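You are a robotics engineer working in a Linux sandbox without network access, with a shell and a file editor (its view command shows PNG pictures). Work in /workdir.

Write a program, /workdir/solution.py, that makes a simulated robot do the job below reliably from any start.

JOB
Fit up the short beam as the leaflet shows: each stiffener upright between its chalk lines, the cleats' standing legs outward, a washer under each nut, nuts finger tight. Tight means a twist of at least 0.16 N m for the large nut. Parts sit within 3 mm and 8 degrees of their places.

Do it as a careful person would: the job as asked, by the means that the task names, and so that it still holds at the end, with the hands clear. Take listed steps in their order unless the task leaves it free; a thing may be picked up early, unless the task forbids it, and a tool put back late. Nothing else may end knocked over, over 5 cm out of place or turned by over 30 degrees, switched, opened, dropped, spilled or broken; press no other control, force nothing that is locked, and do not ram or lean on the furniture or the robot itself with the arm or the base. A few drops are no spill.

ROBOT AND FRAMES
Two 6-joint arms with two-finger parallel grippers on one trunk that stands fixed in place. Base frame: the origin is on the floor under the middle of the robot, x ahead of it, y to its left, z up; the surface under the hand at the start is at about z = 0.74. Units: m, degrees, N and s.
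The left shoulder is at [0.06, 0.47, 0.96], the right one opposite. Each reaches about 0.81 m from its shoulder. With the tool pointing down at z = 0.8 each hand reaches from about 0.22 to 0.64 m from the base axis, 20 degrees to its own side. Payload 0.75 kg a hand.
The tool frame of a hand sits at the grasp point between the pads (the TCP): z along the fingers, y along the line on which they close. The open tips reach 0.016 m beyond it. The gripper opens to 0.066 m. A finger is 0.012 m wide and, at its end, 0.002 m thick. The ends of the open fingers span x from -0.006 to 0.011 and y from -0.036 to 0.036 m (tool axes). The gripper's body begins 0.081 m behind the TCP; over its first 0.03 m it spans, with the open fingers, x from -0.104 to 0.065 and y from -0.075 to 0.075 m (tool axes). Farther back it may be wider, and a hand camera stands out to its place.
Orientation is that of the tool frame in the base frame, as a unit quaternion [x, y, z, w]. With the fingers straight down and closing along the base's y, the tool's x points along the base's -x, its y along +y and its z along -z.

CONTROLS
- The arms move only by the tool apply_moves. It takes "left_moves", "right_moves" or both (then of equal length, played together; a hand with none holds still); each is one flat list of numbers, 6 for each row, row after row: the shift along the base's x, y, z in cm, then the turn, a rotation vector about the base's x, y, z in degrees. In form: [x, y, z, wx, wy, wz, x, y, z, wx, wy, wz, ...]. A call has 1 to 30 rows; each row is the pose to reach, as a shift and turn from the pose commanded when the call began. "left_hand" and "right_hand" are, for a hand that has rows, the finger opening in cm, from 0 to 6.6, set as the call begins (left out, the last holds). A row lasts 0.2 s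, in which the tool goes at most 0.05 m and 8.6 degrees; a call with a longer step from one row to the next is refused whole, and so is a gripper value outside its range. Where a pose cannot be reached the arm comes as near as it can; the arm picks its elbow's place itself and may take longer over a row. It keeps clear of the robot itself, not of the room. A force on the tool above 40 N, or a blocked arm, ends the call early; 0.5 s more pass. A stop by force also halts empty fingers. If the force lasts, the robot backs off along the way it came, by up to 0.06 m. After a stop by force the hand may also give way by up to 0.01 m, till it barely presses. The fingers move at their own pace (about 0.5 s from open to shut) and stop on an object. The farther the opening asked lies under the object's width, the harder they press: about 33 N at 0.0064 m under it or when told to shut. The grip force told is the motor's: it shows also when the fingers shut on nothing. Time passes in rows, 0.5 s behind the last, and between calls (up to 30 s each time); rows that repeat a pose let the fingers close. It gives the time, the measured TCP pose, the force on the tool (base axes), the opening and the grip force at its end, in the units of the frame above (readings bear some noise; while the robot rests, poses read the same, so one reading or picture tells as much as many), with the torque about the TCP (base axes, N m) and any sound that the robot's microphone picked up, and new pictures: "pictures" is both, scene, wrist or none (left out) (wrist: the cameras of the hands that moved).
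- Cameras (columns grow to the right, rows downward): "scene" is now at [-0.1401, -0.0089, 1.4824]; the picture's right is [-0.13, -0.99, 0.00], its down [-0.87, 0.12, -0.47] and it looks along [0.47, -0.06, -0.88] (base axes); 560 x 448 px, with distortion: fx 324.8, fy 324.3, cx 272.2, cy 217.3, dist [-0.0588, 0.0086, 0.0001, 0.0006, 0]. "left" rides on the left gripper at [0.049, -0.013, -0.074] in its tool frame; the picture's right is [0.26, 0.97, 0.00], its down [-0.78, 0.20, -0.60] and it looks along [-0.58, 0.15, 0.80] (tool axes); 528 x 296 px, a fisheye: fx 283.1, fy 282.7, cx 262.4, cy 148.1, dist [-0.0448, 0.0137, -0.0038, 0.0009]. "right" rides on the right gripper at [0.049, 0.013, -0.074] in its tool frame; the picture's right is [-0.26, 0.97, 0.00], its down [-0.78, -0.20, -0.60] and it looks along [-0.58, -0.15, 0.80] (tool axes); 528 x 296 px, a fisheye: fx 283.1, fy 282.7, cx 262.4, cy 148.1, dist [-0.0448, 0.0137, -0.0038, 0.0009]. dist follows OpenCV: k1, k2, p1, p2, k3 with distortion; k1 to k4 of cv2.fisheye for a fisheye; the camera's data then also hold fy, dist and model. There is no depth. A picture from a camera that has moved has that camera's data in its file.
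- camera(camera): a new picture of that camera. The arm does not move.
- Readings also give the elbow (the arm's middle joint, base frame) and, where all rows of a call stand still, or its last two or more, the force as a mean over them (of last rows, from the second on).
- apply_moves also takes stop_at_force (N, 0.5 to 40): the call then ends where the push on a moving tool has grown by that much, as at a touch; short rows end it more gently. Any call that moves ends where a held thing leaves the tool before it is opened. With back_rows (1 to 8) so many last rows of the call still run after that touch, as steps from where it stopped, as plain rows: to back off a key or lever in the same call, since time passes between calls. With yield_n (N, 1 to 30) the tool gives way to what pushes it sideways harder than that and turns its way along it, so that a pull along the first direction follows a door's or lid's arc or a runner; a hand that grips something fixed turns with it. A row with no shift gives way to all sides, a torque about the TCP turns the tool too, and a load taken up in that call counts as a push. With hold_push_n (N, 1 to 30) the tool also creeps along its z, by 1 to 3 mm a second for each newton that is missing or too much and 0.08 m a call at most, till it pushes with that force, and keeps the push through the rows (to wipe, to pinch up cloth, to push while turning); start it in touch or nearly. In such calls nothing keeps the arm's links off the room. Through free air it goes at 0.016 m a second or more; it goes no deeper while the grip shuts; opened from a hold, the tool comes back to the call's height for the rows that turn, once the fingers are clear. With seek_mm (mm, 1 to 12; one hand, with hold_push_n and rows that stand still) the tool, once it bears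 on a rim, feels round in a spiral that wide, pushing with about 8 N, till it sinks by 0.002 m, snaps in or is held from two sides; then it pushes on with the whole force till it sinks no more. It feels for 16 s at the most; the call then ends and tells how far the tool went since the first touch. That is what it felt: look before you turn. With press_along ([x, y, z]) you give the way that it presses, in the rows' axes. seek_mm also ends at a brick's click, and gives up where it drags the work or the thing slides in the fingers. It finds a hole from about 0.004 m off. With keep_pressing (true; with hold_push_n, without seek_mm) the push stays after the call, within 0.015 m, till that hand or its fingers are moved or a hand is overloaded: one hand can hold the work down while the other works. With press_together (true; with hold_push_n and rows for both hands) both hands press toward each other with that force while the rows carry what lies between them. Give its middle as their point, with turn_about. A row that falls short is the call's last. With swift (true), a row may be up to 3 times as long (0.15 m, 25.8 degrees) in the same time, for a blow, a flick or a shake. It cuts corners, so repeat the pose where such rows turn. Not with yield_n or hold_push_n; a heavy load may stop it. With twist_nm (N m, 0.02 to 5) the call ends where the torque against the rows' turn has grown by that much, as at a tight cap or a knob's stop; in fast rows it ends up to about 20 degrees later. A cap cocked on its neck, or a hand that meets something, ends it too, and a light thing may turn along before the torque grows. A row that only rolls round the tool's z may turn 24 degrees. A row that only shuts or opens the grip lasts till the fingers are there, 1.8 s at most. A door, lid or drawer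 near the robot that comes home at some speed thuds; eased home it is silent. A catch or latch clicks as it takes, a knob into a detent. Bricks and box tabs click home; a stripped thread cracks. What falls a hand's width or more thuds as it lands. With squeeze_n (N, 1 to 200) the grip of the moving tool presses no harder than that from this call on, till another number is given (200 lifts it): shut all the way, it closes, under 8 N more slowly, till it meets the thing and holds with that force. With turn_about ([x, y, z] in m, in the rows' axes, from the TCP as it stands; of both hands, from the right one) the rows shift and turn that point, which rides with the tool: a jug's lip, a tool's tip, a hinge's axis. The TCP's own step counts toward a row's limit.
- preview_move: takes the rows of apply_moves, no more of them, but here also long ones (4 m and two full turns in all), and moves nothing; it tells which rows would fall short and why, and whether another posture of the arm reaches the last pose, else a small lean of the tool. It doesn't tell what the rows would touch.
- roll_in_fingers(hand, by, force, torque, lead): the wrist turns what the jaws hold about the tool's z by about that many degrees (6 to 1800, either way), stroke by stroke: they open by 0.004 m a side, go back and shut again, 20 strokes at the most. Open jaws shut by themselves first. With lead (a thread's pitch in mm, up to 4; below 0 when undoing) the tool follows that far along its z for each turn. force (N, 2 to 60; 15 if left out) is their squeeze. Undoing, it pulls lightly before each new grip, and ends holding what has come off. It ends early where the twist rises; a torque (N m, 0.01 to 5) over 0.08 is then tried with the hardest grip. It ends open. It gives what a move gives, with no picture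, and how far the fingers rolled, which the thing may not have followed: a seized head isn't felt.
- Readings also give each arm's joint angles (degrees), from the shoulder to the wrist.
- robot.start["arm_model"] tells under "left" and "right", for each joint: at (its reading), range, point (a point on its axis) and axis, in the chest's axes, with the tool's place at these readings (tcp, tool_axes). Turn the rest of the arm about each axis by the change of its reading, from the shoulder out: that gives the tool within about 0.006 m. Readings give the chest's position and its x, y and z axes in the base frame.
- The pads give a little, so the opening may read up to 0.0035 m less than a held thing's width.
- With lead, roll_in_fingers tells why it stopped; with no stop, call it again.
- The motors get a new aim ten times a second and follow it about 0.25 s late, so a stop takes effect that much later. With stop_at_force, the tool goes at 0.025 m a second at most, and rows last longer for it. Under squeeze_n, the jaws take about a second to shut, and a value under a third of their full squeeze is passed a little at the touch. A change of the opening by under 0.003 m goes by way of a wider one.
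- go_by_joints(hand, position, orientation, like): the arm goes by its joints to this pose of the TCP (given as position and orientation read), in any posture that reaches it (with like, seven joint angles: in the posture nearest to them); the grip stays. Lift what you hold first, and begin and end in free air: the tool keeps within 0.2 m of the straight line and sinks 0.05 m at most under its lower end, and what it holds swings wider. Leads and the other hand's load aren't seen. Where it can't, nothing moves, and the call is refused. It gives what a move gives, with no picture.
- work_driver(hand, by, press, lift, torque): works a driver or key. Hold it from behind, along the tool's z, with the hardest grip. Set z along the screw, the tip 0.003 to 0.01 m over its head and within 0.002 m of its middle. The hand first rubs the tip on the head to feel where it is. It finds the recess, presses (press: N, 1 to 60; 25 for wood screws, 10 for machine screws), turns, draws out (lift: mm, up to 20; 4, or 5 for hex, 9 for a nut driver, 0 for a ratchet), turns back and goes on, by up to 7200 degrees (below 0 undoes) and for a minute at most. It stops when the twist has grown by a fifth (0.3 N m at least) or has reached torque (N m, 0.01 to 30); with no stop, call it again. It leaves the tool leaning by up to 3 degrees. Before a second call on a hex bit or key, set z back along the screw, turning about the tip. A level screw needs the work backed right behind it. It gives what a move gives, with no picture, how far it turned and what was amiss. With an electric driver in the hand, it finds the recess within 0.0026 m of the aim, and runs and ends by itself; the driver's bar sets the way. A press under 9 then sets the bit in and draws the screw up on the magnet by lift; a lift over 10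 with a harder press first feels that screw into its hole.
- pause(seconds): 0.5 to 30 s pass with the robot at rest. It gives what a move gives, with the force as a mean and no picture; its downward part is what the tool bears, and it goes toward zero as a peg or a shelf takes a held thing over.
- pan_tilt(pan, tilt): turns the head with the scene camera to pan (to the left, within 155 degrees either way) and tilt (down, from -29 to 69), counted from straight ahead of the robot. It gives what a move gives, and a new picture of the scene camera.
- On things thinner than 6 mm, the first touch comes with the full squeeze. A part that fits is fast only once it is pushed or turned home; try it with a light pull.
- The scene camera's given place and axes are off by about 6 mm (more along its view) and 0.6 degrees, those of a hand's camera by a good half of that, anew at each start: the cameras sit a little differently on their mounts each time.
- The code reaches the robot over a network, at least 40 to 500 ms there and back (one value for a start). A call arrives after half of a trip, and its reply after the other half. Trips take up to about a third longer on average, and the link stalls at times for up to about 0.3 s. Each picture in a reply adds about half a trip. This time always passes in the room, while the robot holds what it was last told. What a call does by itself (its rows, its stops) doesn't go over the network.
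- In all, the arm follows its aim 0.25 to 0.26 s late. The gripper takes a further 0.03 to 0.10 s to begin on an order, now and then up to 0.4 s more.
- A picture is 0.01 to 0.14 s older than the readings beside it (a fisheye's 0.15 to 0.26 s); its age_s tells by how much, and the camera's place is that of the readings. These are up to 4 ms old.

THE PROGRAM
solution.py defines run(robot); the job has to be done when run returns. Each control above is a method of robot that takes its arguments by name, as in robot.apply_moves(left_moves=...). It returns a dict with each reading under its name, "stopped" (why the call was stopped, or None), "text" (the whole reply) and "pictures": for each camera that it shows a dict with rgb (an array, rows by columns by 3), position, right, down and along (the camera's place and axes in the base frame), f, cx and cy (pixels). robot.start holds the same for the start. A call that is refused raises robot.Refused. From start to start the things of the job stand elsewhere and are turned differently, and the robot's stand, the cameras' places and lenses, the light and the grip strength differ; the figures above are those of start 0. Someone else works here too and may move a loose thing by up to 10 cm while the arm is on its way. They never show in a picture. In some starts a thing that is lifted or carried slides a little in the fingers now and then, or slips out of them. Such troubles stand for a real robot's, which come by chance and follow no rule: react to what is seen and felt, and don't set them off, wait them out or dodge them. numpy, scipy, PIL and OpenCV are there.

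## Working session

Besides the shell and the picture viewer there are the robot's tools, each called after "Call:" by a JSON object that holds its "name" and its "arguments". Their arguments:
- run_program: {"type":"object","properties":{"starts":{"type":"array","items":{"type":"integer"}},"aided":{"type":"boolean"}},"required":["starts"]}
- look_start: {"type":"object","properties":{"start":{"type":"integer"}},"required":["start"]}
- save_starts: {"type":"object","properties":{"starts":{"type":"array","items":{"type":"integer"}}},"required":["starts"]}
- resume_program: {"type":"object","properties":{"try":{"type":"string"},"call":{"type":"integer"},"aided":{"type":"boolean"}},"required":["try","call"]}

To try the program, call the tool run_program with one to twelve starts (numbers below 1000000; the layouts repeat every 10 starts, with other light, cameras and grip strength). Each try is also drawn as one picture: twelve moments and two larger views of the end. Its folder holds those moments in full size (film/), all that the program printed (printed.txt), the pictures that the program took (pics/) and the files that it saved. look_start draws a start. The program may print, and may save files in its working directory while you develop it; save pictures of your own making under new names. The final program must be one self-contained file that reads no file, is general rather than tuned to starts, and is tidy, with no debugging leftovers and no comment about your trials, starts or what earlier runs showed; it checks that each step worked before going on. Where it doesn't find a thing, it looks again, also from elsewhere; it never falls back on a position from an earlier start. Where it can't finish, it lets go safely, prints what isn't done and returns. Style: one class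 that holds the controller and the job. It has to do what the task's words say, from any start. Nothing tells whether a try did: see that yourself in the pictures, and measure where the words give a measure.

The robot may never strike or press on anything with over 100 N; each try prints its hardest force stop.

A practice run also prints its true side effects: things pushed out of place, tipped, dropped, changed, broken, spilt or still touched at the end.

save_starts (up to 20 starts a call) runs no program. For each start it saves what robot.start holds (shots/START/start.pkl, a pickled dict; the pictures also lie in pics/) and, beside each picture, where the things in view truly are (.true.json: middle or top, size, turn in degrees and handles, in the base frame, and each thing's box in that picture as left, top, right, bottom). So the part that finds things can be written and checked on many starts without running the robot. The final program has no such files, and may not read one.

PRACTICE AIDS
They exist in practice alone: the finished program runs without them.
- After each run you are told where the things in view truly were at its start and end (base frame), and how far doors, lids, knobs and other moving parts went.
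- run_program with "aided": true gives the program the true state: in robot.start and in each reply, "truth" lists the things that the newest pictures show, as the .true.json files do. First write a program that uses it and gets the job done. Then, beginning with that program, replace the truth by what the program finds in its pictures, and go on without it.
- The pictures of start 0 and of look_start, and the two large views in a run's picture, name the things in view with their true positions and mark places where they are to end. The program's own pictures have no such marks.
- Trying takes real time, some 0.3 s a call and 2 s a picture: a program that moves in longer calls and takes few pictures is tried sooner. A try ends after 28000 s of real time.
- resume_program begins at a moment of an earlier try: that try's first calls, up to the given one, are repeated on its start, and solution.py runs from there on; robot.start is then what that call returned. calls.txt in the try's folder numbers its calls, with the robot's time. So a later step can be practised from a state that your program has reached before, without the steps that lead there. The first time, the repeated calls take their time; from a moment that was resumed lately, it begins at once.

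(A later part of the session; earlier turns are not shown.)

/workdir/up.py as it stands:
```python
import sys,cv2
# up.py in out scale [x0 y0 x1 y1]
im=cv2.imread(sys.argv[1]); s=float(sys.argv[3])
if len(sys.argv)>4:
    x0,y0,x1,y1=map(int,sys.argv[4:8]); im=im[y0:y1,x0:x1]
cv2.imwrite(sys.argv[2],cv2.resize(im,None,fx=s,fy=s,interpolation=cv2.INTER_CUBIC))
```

View /workdir/v/a.png

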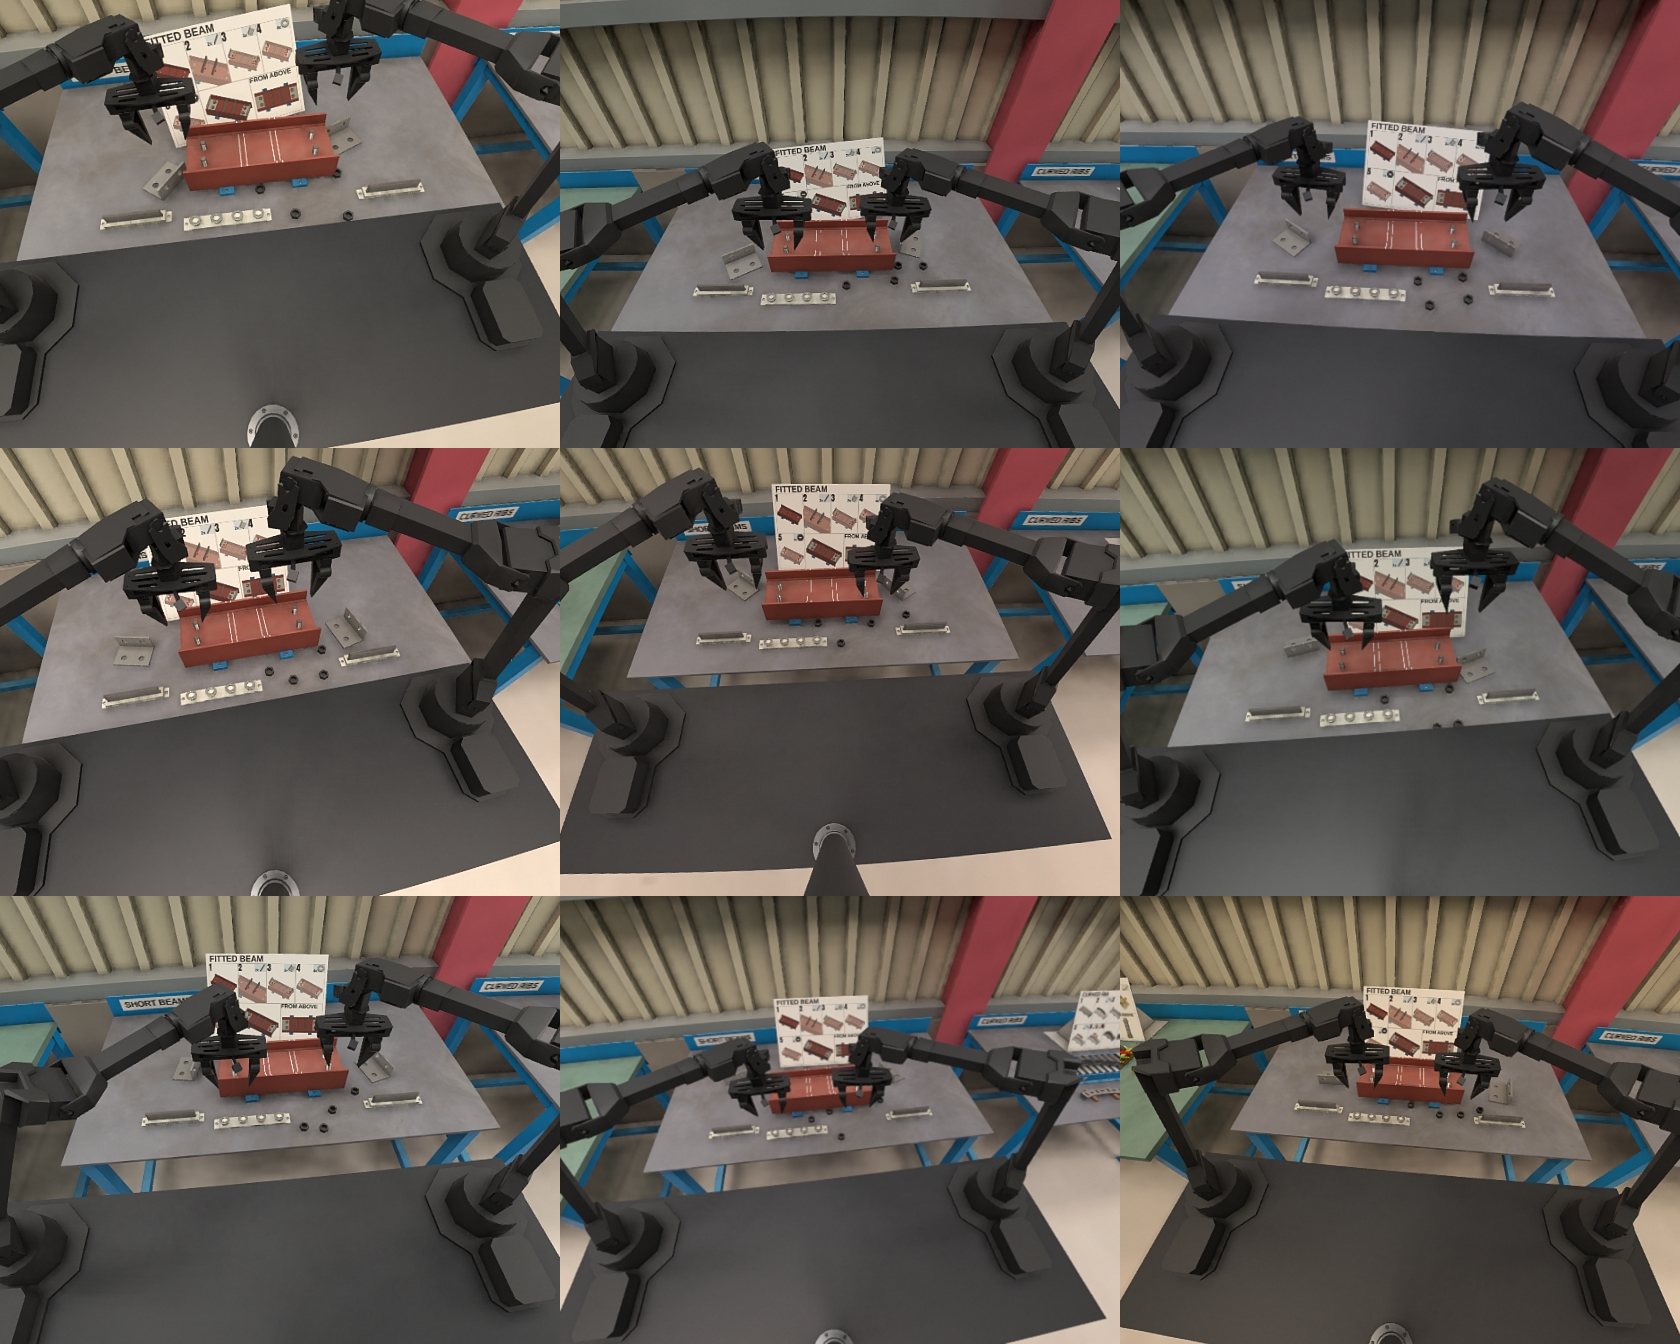

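View /workdir/v/b.png

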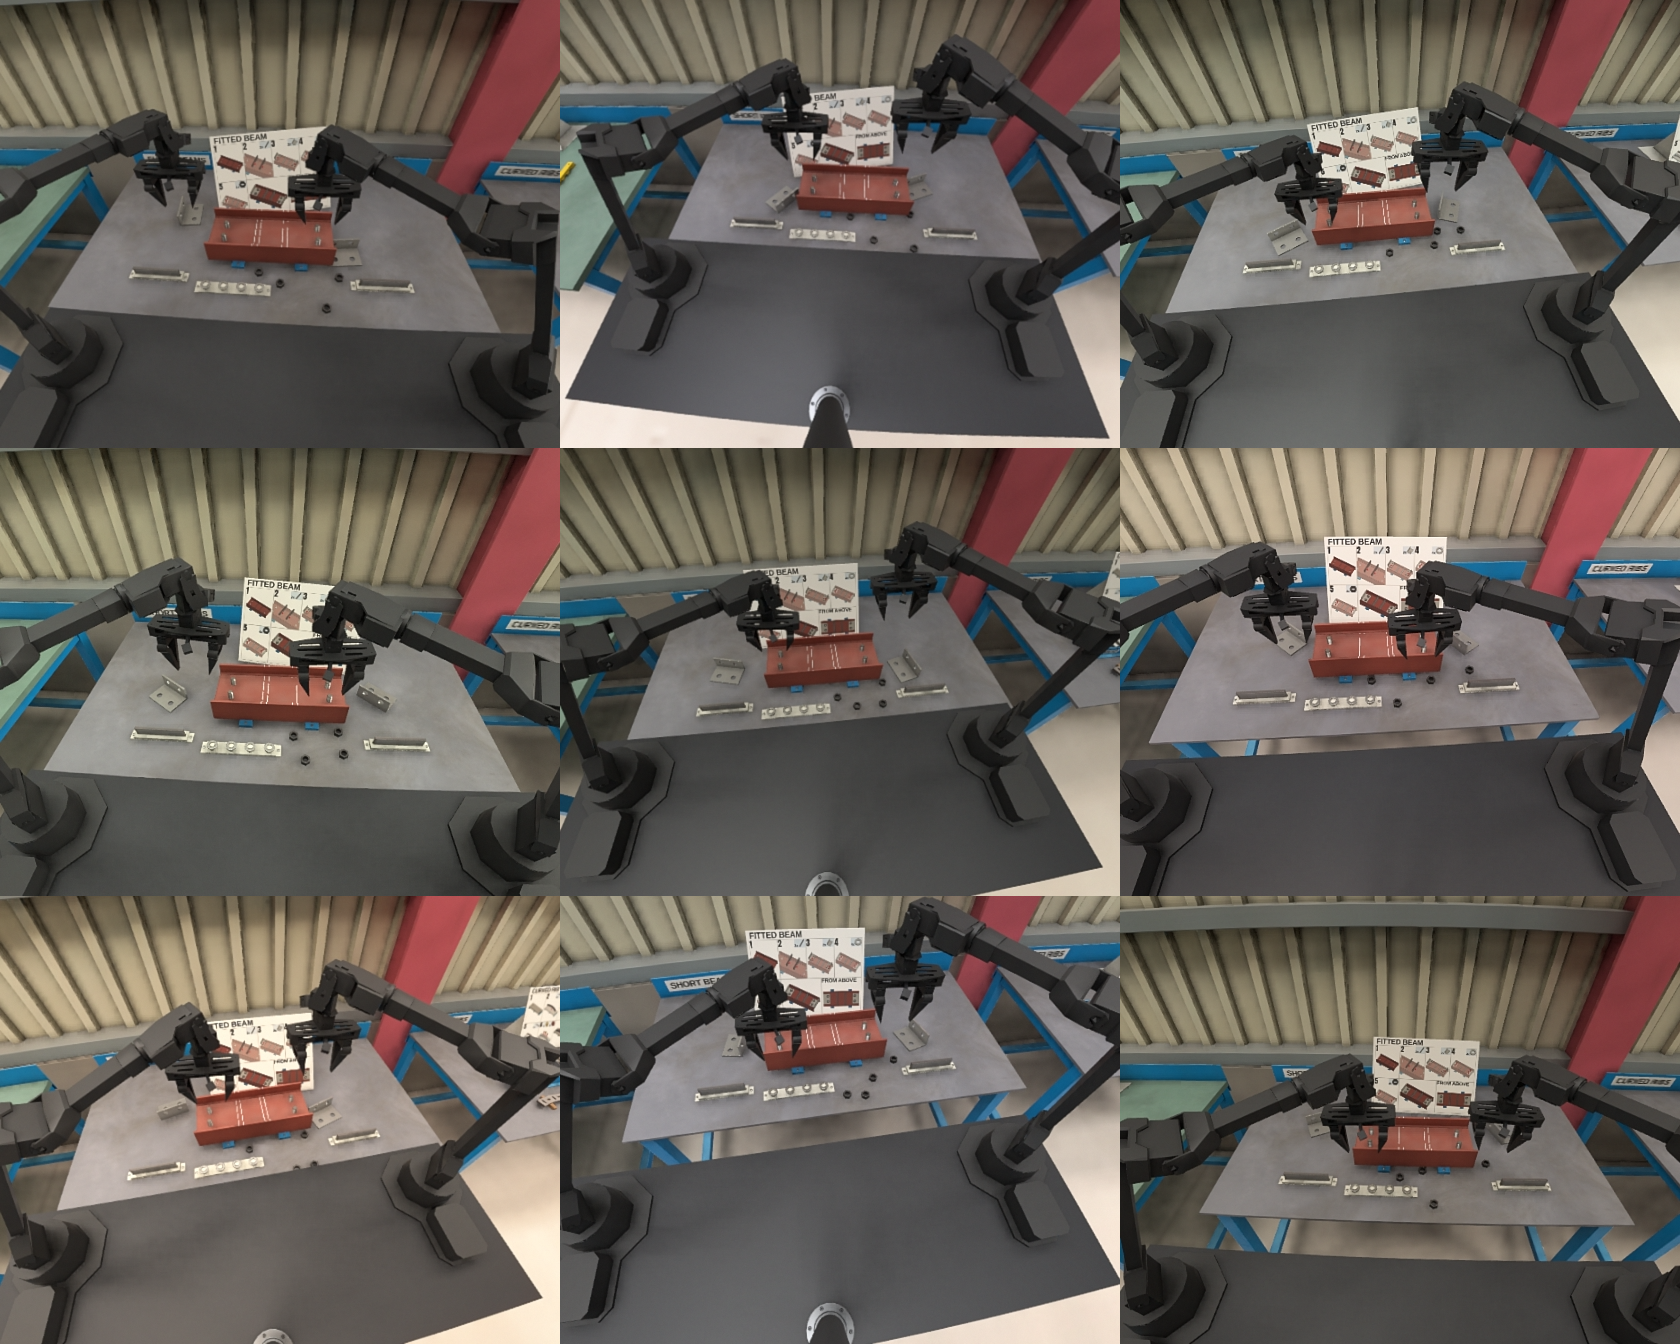

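View /workdir/runs/002_start1/pics/000_scene.png

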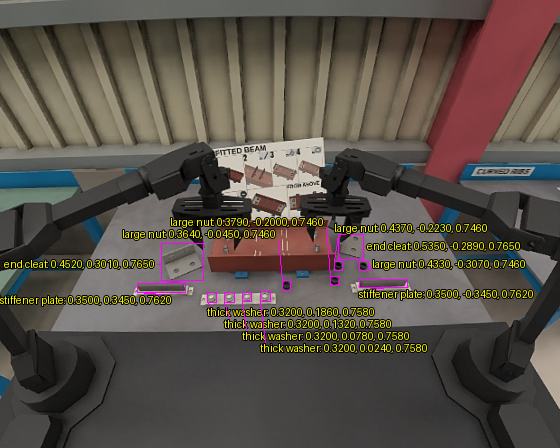

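```bash
cd /workdir; cat > solution.py <<'E'
import numpy as np, pickle, os, time, sys
from scipy.spatial.transform import Rotation as Rot
DOWN=Rot.from_quat([0,1,0,0])
def run(robot):
    print(os.getcwd(), os.path.exists('/workdir/up.py'), os.cpu_count())
    print([a for a in dir(robot) if not a.startswith('_')])
    st={'r':robot.start}
    print(robot.start.get('truth'))
    cmd={h:(np.array(robot.start[h+'_position']),Rot.from_quat(robot.start[h+'_orientation'])) for h in ('left','right')}
    log=[]
    def go(h,p,yaw=0,tilt=0,pic='wrist',**kw):
        R=Rot.from_euler('z',yaw,degrees=True)*Rot.from_euler('y',tilt,degrees=True)*DOWN
        p0,R0=cmd[h]; d=np.array(p)-p0; w=(R*R0.inv()).as_rotvec(degrees=True)
        n=int(max(np.linalg.norm(d)/0.03,np.linalg.norm(w)/7,1))+1
        rows=[]
        for i in list(range(1,n+1))+[n,n]: rows+=list(d*100*i/n)+list(w*i/n)
        t=time.time()
        r=robot.apply_moves(**{h+'_moves':[float(x) for x in rows]},pictures=pic,**kw)
        cmd[h]=(np.array(p,float),R)
        e=np.array(r[h+'_position'])-p
        print(h,p,yaw,'err',np.round(e*1000,1),np.round((Rot.from_quat(r[h+'_orientation'])*R.inv()).as_rotvec(degrees=True),1),r[h+'_force'],r[h+'_moment'],r[h+'_joint angles'],r['stopped'],r['time_s'],round(time.time()-t,2))
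        log.append(r); return r
    r=go('left',[0.25,0.42,1.05],pic='none'); print(r['text'])
    go('right',[0.25,-0.45,1.05],pic='none')
    r=robot.pan_tilt(pan=0,tilt=50); log.append(r); print(r['text']); print(r.keys())
    go('left',[0.30,0.295,0.88])
    go('left',[0.30,0.295,0.82])
    go('left',[0.27,0.136,0.86])
    go('left',[0.27,0.136,0.79])
    go('left',[0.27,0.136,0.79],left_hand=3)
    go('left',[0.27,0.136,0.79],left_hand=0)
    go('left',[0.27,0.136,0.9],left_hand=6.6)
    go('left',[0.42,0.22,0.86])
    go('left',[0.42,0.1,0.95])
    go('left',[0.47,0.1,0.87])
    go('left',[0.47,0.0,0.87])
    go('left',[0.42,-0.05,0.95])
    go('left',[0.47,0.0,0.95],yaw=-90)
    go('left',[0.47,0.1,0.87],yaw=-90)
    go('left',[0.5,0.1,1.05],yaw=0,tilt=-20)
    go('left',[0.25,0.42,1.05],pic='none')
    go('right',[0.26,-0.122,0.86])
    go('right',[0.26,-0.122,0.78])
    go('right',[0.26,-0.122,0.78],right_hand=3)
    go('right',[0.26,-0.122,0.78],right_hand=0)
    go('right',[0.26,-0.122,0.9],right_hand=6.6)
    go('right',[0.49,-0.3,0.87])
    r=go('right',[0.47,-0.2,0.87]); print(r['text'])
    pickle.dump(log,open('log.pkl','wb'))
E
```

```text
(no output)
```

Call:
{"name": "run_program", "arguments": {"starts": [0], "aided": true}}

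```text
start 0: the program ran to its end; ended at 59 s after 26 calls; force stops 0; side effects: none; picture: runs/003_start0/film.png
truly, at the start (base frame, m): stiffener plate middle [0.3, 0.295, 0.762], turned -90.0 degrees; end cleat middle [0.418, 0.22, 0.765], turned -128.0 degrees; stiffener plate middle [0.3, -0.395, 0.762], turned -90.0 degrees; end cleat middle [0.492, -0.298, 0.765], turned 25.0 degrees; thick washer middle [0.27, 0.136, 0.758], turned -90.0 degrees; thick washer middle [0.27, 0.082, 0.758], turned -90.0 degrees; thick washer middle [0.27, 0.028, 0.758], turned -90.0 degrees; thick washer middle [0.27, -0.026, 0.758], turned -90.0 degrees; large nut middle [0.35, -0.04, 0.746], turned -119.0 degrees; large nut middle [0.26, -0.122, 0.746], turned -15.0 degrees; large nut middle [0.374, -0.26, 0.746], turned 1.0 degrees; large nut middle [0.236, -0.258, 0.746], turned 17.0 degrees; beam leaflet middle [0.674, 0.011, 0.873], turned -76.0 degrees
truly, at the end (base frame, m): stiffener plate middle [0.3, 0.295, 0.762], turned -90.0 degrees; end cleat middle [0.418, 0.22, 0.765], turned -128.0 degrees; stiffener plate middle [0.3, -0.395, 0.762], turned -90.0 degrees; end cleat middle [0.492, -0.298, 0.765], turned 25.0 degrees; thick washer middle [0.27, 0.136, 0.758], turned -90.0 degrees; thick washer middle [0.27, 0.082, 0.758], turned -90.0 degrees; thick washer middle [0.27, 0.028, 0.758], turned -90.0 degrees; thick washer middle [0.27, -0.026, 0.758], turned -90.0 degrees; large nut middle [0.35, -0.04, 0.746], turned -119.0 degrees; large nut middle [0.26, -0.122, 0.746], turned -15.0 degrees; large nut middle [0.374, -0.26, 0.746], turned 1.0 degrees; large nut middle [0.236, -0.258, 0.746], turned 17.0 degrees; beam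 leaflet middle [0.674, 0.011, 0.873], turned -76.0 degrees

left [0.47, 0.1, 0.87] -90 err [  8.4  19.5 -37.8] [-5.  -0.4 26.1] [-6.0, -17.5, 28.2] [0.41, -1.0, -0.37] [38.9, 43.6, 0.0, 66.8, 3.0, 65.5, -26.2] None 34.9 1.95
left [0.5, 0.1, 1.05] 0 err [ 22.4  66.8 -98.3] [-8.8  1.  29.3] [0.2, 0.9, -3.3] [-0.09, -0.07, -0.04] [37.7, 31.4, 0.0, 67.0, -13.2, 68.1, 71.8] None 38.9 4.76
left [0.25, 0.42, 1.05] 0 err [ 26.3  62.7 -70.6] [-0.6 -0.1 31.2] [4.1, -1.0, 0.9] [0.0, -0.12, 0.01] [-3.9, -25.2, 0.0, 130.2, 0.6, 74.7, 27.1] None 42.8 1.59
right [0.26, -0.122, 0.86] 0 err [-3.5 -7.   3.4] [-0.2 -0.3 -0.1] [-1.6, -3.1, 1.1] [-0.08, 0.05, -0.04] [60.2, 17.0, 0.0, 106.8, -0.4, 56.3, 60.5] None 46.5 2.18
right [0.26, -0.122, 0.78] 0 err [-0.1 -0.9  7.5] [ 0.6 -0.8 -0.1] [0.8, 1.1, 2.2] [-0.1, 0.05, -0.03] [60.3, 26.6, 0.0, 109.0, -0.5, 43.5, 60.7] None 48.2 1.72
right [0.26, -0.122, 0.78] 0 err [-0.7 -1.6  5.9] [ 0.5 -0.7 -0.1] [-0.4, -2.1, 1.0] [0.08, -0.07, -0.01] [60.3, 26.8, 0.0, 109.0, -0.5, 43.6, 60.7] None 50.0 1.41
right [0.26, -0.122, 0.78] 0 err [-1.3 -1.4  5.8] [ 0.3 -0.5 -0.1] [0.6, 1.0, 0.7] [-0.08, 0.03, 0.03] [60.3, 26.8, 0.0, 109.1, -0.3, 43.5, 60.5] None 51.7 1.41
right [0.26, -0.122, 0.9] 0 err [ -3.2  -5.7 -11.8] [-1.5  0.3 -0.1] [-1.5, -0.7, -2.7] [0.06, -0.03, 0.01] [60.3, 15.5, 0.0, 103.4, -0.5, 62.6, 60.7] None 53.8 1.74
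right [0.49, -0.3, 0.87] 0 err [-5.3 -1.5  2.4] [0.2 0.  0. ] [-4.5, -1.9, -0.5] [0.03, -0.07, -0.02] [21.5, 26.4, 0.0, 89.4, 0.2, 64.2, 21.4] None 56.9 1.95
right [0.47, -0.2, 0.87] 0 err [-3.4 -3.4  2.5] [ 0.2  0.  -0.1] [-3.9, -3.1, 0.0] [0.06, -0.06, 0.01] [33.2, 31.6, 0.0, 80.4, 0.2, 68.0, 33.2] None 58.9 1.63
time_s: 58.9
left_position: [0.274, 0.4831, 0.9785]
left_orientation: [-0.269, 0.963, -0.004, 0.0]
left_force: [1.9, 0.5, 0.5]
left_mean force: [1.94, -0.06, -0.41]
left_moment: [0.01, -0.03, 0.03]
left_grip_width: 0.0663
left_finger_force: 0.1
left_joint angles: [-4.0, -25.5, 0.0, 130.6, 0.5, 74.9, 27.1]
left_elbow: [-0.0126, 0.4636, 1.2556]
right_position: [0.4666, -0.2034, 0.8725]
right_orientation: [0.001, 1.0, 0.002, 0.0]
right_force: [-3.9, -3.1, 0.0]
right_mean force: [-4.13, -2.97, 0.0]
right_moment: [0.06, -0.06, 0.01]
right_grip_width: 0.0657
right_finger_force: 0.0
right_joint angles: [33.2, 31.6, 0.0, 80.4, 0.2, 68.0, 33.2]
right_elbow: [0.2345, -0.3555, 1.1845]
right joints allow a turn about the tool's z of: [140.0, -200.0]
chest position: [-0.0001, 0.0, 0.96]
chest axes: [[1.0, 0.0, 0.0], [0.0, 1.0, 0.0], [0.0, 0.0, 1.0]]
head pan, tilt: [-0.1, 50.0]
```

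```bash
cd /workdir; ls runs runs/*
```

```text
runs:
002_start1
003_start0

runs/002_start1:
pics

runs/003_start0:
calls.txt
film
film.png
log.pkl
pics
printed.txt
solution.py
```

```bash
cd /workdir/runs/003_start0; cut -c1-400 printed.txt | grep -v "^left_\|^right_\|^chest"; cat calls.txt | cut -c1-200 | head -30; ls pics film
```

```text
/workdir/runs/003_start0 True 2
['Refused', 'start']
[{'name': 'stiffener plate', 'centre': [0.3, 0.295, 0.762], 'size': [0.144, 0.008, 0.038], 'yaw': -90.0, 'tilt': 0, 'foot_top_z': [0.743, 0.781]}, {'name': 'end cleat', 'centre': [0.418, 0.22, 0.765], 'size': [0.075, 0.11, 0.05], 'yaw': -128.0, 'tilt': 0, 'foot_top_z': [0.74, 0.79]}, {'name': 'stiffener plate', 'centre': [0.3, -0.395, 0.762], 'size': [0.144, 0.008, 0.038], 'yaw': -90.0, 'tilt': 0,
left [0.25, 0.42, 1.05] 0 err [ 3.6 -1.2  4.8] [-0.3  0.2 -0.1] [2.8, -1.4, 1.8] [0.02, -0.13, 0.01] [14.4, -30.2, 0.0, 119.1, 0.4, 91.1, 14.3] None 3.0 1.19
time_s: 3.0
left joints allow a turn about the tool's z of: [180.0, -160.0]
head pan, tilt: [-7.5, 61.7]
right [0.25, -0.45, 1.05] 0 err [1.2 0.7 4.3] [ 0.5 -0.1  0.1] [3.3, 0.8, 2.1] [-0.06, 0.0, 0.01] [5.6, -31.9, 0.0, 120.4, 0.5, 91.4, 5.5] None 6.1 1.23
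time_s: 7.4
head pan, tilt: [-0.1, 50.1]
dict_keys(['stopped', 'text', 'time_s', 'left_position', 'left_orientation', 'left_force', 'left_moment', 'left_grip_width', 'left_finger_force', 'left_joint angles', 'left_elbow', 'right_position', 'right_orientation', 'right_force', 'right_moment', 'right_grip_width', 'right_finger_force', 'right_joint angles', 'right_elbow', 'chest position', 'chest axes', 'head pan, tilt', 'truth', 'pictures']
left [0.3, 0.295, 0.88] 0 err [-3.   4.1  5.9] [-0.5  0.  -0.1] [-2.1, 2.7, 0.2] [0.02, 0.11, 0.05] [35.5, -2.1, 0.0, 128.1, 0.6, 53.7, 35.1] None 10.1 2.15
left [0.3, 0.295, 0.82] 0 err [1.8 0.3 9.1] [-0.9 -0.7  0. ] [1.1, -1.4, 2.1] [0.09, 0.11, -0.03] [35.6, 6.5, 0.0, 131.4, 0.5, 41.1, 35.2] None 11.8 1.6
left [0.27, 0.136, 0.86] 0 err [-1.8  3.   4.7] [-0.5 -0.3  0. ] [-1.7, 3.2, 0.1] [-0.11, -0.04, -0.01] [57.8, 16.0, 0.0, 107.9, 0.1, 55.5, 57.6] None 14.1 1.8
left [0.27, 0.136, 0.79] 0 err [0.9 0.4 8.9] [-0.8 -0.6  0. ] [0.6, -0.8, 2.1] [0.06, 0.05, -0.01] [57.7, 24.3, 0.0, 110.3, 0.1, 44.5, 57.6] None 15.9 1.81
left [0.27, 0.136, 0.79] 0 err [0.3 0.8 7.8] [-0.7 -0.3  0. ] [-0.1, 1.3, 2.4] [-0.03, -0.03, 0.02] [57.7, 24.4, 0.0, 110.3, 0.1, 44.5, 57.6] None 17.6 1.46
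left [0.27, 0.136, 0.79] 0 err [-0.3  0.5  7.2] [-0.6 -0.5  0.1] [1.7, -1.7, 1.1] [0.12, 0.06, 0.02] [57.9, 24.4, 0.0, 110.4, -0.1, 44.4, 58.0] None 19.4 1.44
left [0.27, 0.136, 0.9] 0 err [ -4.1   5.7 -10.2] [1.4 0.8 0. ] [-0.3, -0.4, -3.4] [-0.16, -0.05, 0.0] [58.0, 14.3, 0.0, 105.0, -0.1, 62.4, 58.0] None 21.3 1.83
left [0.42, 0.22, 0.86] 0 err [-4.5  1.8  3.9] [-0.2  0.   0. ] [-3.8, 2.4, 0.4] [0.06, -0.01, -0.01] [34.8, 23.1, 0.0, 96.6, 0.2, 60.2, 34.7] None 23.6 1.55
left [0.42, 0.1, 0.95] 0 err [-1.3  2.3  0.9] [-0.2 -0.1  0. ] [-4.5, 5.4, -1.5] [-0.12, -0.06, -0.01] [45.6, 33.2, 0.0, 62.1, 0.2, 84.5, 45.6] None 26.0 1.62
left [0.47, 0.1, 0.87] 0 err [-5.2  1.8  0.9] [0.1 0.2 0.1] [-4.9, 4.4, 0.5] [0.04, 0.11, 0.01] [42.2, 45.0, 0.0, 56.4, 0.1, 78.9, 42.3] None 27.9 1.77
left [0.47, 0.0, 0.87] 0 err [-1.6 35.1  2. ] [-0.5 -0.3 -0.1] [-2.4, 3.4, -0.2] [-0.09, -0.08, -0.04] [46.8, 65.6, 0.0, 16.4, 0.1, 97.5, 46.6] None 29.2 1.45
left [0.42, -0.05, 0.95] 0 err [ 43.5  82.6 -74.2] [-0.2 -0.1  0. ] [-2.9, 3.7, 0.3] [-0.11, -0.05, -0.01] [47.3, 65.7, 0.0, 15.3, 0.1, 98.7, 47.2] None 30.2 1.09
left [0.47, 0.0, 0.95] -90 err [ 21.   66.8 -92.8] [ 1.1  2.1 31.3] [2.0, -2.3, -0.3] [0.06, 0.08, 0.01] [42.7, 67.7, 0.0, 15.1, 1.1, 99.4, -15.9] None 32.7 2.11
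left [0.47, 0.1, 0.87] -90 err [  8.4  19.5 -37.8] [-5.  -0.4 26.1] [-6.0, -17.5, 28.2] [0.41, -1.0, -0.37] [38.9, 43.6, 0.0, 66.8, 3.0, 65.5, -26.2] None 34.9 1.95
left [0.5, 0.1, 1.05] 0 err [ 22.4  66.8 -98.3] [-8.8  1.  29.3] [0.2, 0.9, -3.3] [-0.09, -0.07, -0.04] [37.7, 31.4, 0.0, 67.0, -13.2, 68.1, 71.8] None 38.9 4.76
left [0.25, 0.42, 1.05] 0 err [ 26.3  62.7 -70.6] [-0.6 -0.1 31.2] [4.1, -1.0, 0.9] [0.0, -0.12, 0.01] [-3.9, -25.2, 0.0, 130.2, 0.6, 74.7, 27.1] None 42.8 1.59
right [0.26, -0.122, 0.86] 0 err [-3.5 -7.   3.4] [-0.2 -0.3 -0.1] [-1.6, -3.1, 1.1] [-0.08, 0.05, -0.04] [60.2, 17.0, 0.0, 106.8, -0.4, 56.3, 60.5] None 46.5 2.18
right [0.26, -0.122, 0.78] 0 err [-0.1 -0.9  7.5] [ 0.6 -0.8 -0.1] [0.8, 1.1, 2.2] [-0.1, 0.05, -0.03] [60.3, 26.6, 0.0, 109.0, -0.5, 43.5, 60.7] None 48.2 1.72
right [0.26, -0.122, 0.78] 0 err [-0.7 -1.6  5.9] [ 0.5 -0.7 -0.1] [-0.4, -2.1, 1.0] [0.08, -0.07, -0.01] [60.3, 26.8, 0.0, 109.0, -0.5, 43.6, 60.7] None 50.0 1.41
right [0.26, -0.122, 0.78] 0 err [-1.3 -1.4  5.8] [ 0.3 -0.5 -0.1] [0.6, 1.0, 0.7] [-0.08, 0.03, 0.03] [60.3, 26.8, 0.0, 109.1, -0.3, 43.5, 60.5] None 51.7 1.41
right [0.26, -0.122, 0.9] 0 err [ -3.2  -5.7 -11.8] [-1.5  0.3 -0.1] [-1.5, -0.7, -2.7] [0.06, -0.03, 0.01] [60.3, 15.5, 0.0, 103.4, -0.5, 62.6, 60.7] None 53.8 1.74
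right [0.49, -0.3, 0.87] 0 err [-5.3 -1.5  2.4] [0.2 0.  0. ] [-4.5, -1.9, -0.5] [0.03, -0.07, -0.02] [21.5, 26.4, 0.0, 89.4, 0.2, 64.2, 21.4] None 56.9 1.95
right [0.47, -0.2, 0.87] 0 err [-3.4 -3.4  2.5] [ 0.2  0.  -0.1] [-3.9, -3.1, 0.0] [0.06, -0.06, 0.01] [33.2, 31.6, 0.0, 80.4, 0.2, 68.0, 33.2] None 58.9 1.63
time_s: 58.9
right joints allow a turn about the tool's z of: [140.0, -200.0]
head pan, tilt: [-0.1, 50.0]
1 3.0 s apply_moves
2 6.1 s apply_moves
3 7.4 s pan_tilt
4 10.1 s apply_moves
5 11.8 s apply_moves
6 14.1 s apply_moves
7 15.9 s apply_moves
8 17.6 s apply_moves
9 19.4 s apply_moves
10 21.3 s apply_moves
11 23.6 s apply_moves
12 26.0 s apply_moves
13 27.9 s apply_moves
14 29.2 s apply_moves
15 30.2 s apply_moves
16 32.7 s apply_moves
17 34.9 s apply_moves
18 38.9 s apply_moves
19 42.8 s apply_moves
20 46.5 s apply_moves
21 48.2 s apply_moves
22 50.0 s apply_moves
23 51.7 s apply_moves
24 53.8 s apply_moves
25 56.9 s apply_moves
26 58.9 s apply_moves
film:
00_0s.png
01_6s.png
02_7s.png
03_14s.png
04_19s.png
05_26s.png
06_33s.png
07_39s.png
08_46s.png
09_52s.png
10_57s.png
11_59s.png

pics:
000_left.json
000_left.png
000_right.json
000_right.png
000_scene.json
000_scene.png
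004_scene.json
004_scene.png
005_left.json
005_left.png
006_left.json
006_left.png
007_left.json
007_left.png
009_left.json
009_left.png
010_left.json
010_left.png
011_left.json
011_left.png
013_left.json
013_left.png
014_left.json
014_left.png
015_left.json
015_left.png
017_left.json
017_left.png
018_left.json
018_left.png
019_left.json
019_left.png
020_left.json
020_left.png
022_left.json
022_left.png
023_left.json
023_left.png
026_right.json
026_right.png
028_right.json
028_right.png
029_right.json
029_right.png
030_right.json
030_right.png
032_right.json
032_right.png
033_right.json
033_right.png
035_right.json
035_right.png
```

View /workdir/runs/003_start0/film.png

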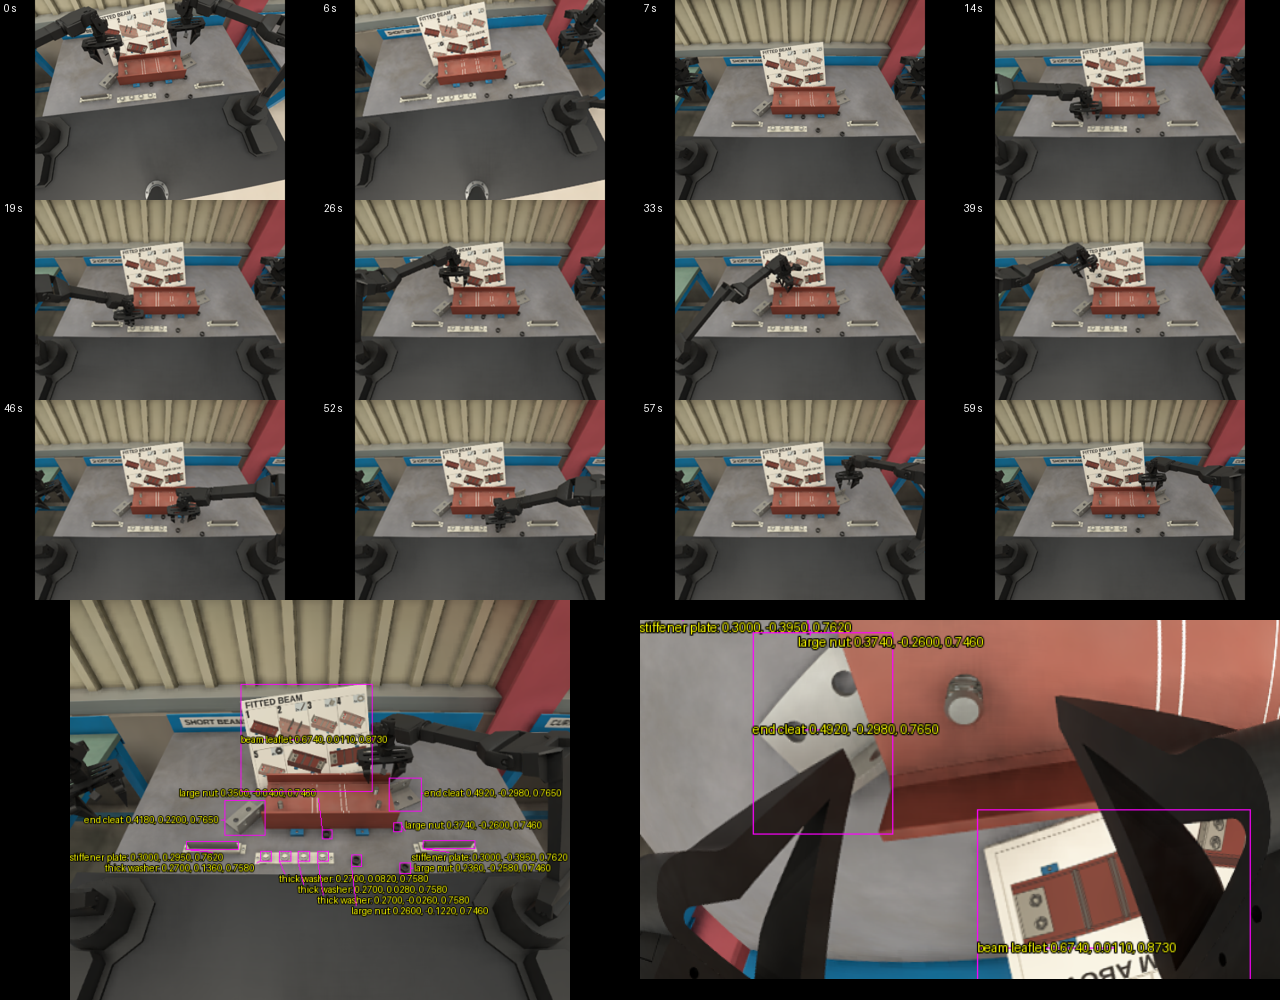

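```bash
cd /workdir; cat > mont.py <<'E'
import sys,cv2,numpy as np,os
# mont.py out cols scale files...
out,cols,s=sys.argv[1],int(sys.argv[2]),float(sys.argv[3])
ims=[]
for f in sys.argv[4:]:
    im=cv2.imread(f); im=cv2.resize(im,None,fx=s,fy=s,interpolation=cv2.INTER_CUBIC if s>=1 else cv2.INTER_AREA)
    cv2.putText(im,os.path.basename(f)[:-4],(3,14),0,0.5,(0,255,255),1); ims.append(im)
H=max(i.shape[0] for i in ims);W=max(i.shape[1] for i in ims)
ims=[cv2.copyMakeBorder(i,0,H-i.shape[0],0,W-i.shape[1],0) for i in ims]
while len(ims)%cols: ims.append(np.zeros_like(ims[0]))
cv2.imwrite(out,np.vstack([np.hstack(ims[i:i+cols]) for i in range(0,len(ims),cols)]))
E
P=runs/003_start0/pics; python3 mont.py v/a.png 3 1 $P/00[5-9]_left.png $P/01*_left.png; python3 mont.py v/b.png 3 1 $P/02[0-2]_left.png $P/0[23]*_right.png;  python3 up.py $P/004_scene.png v/c.png 4 100 90 440 310
```

```text
(no output)
```

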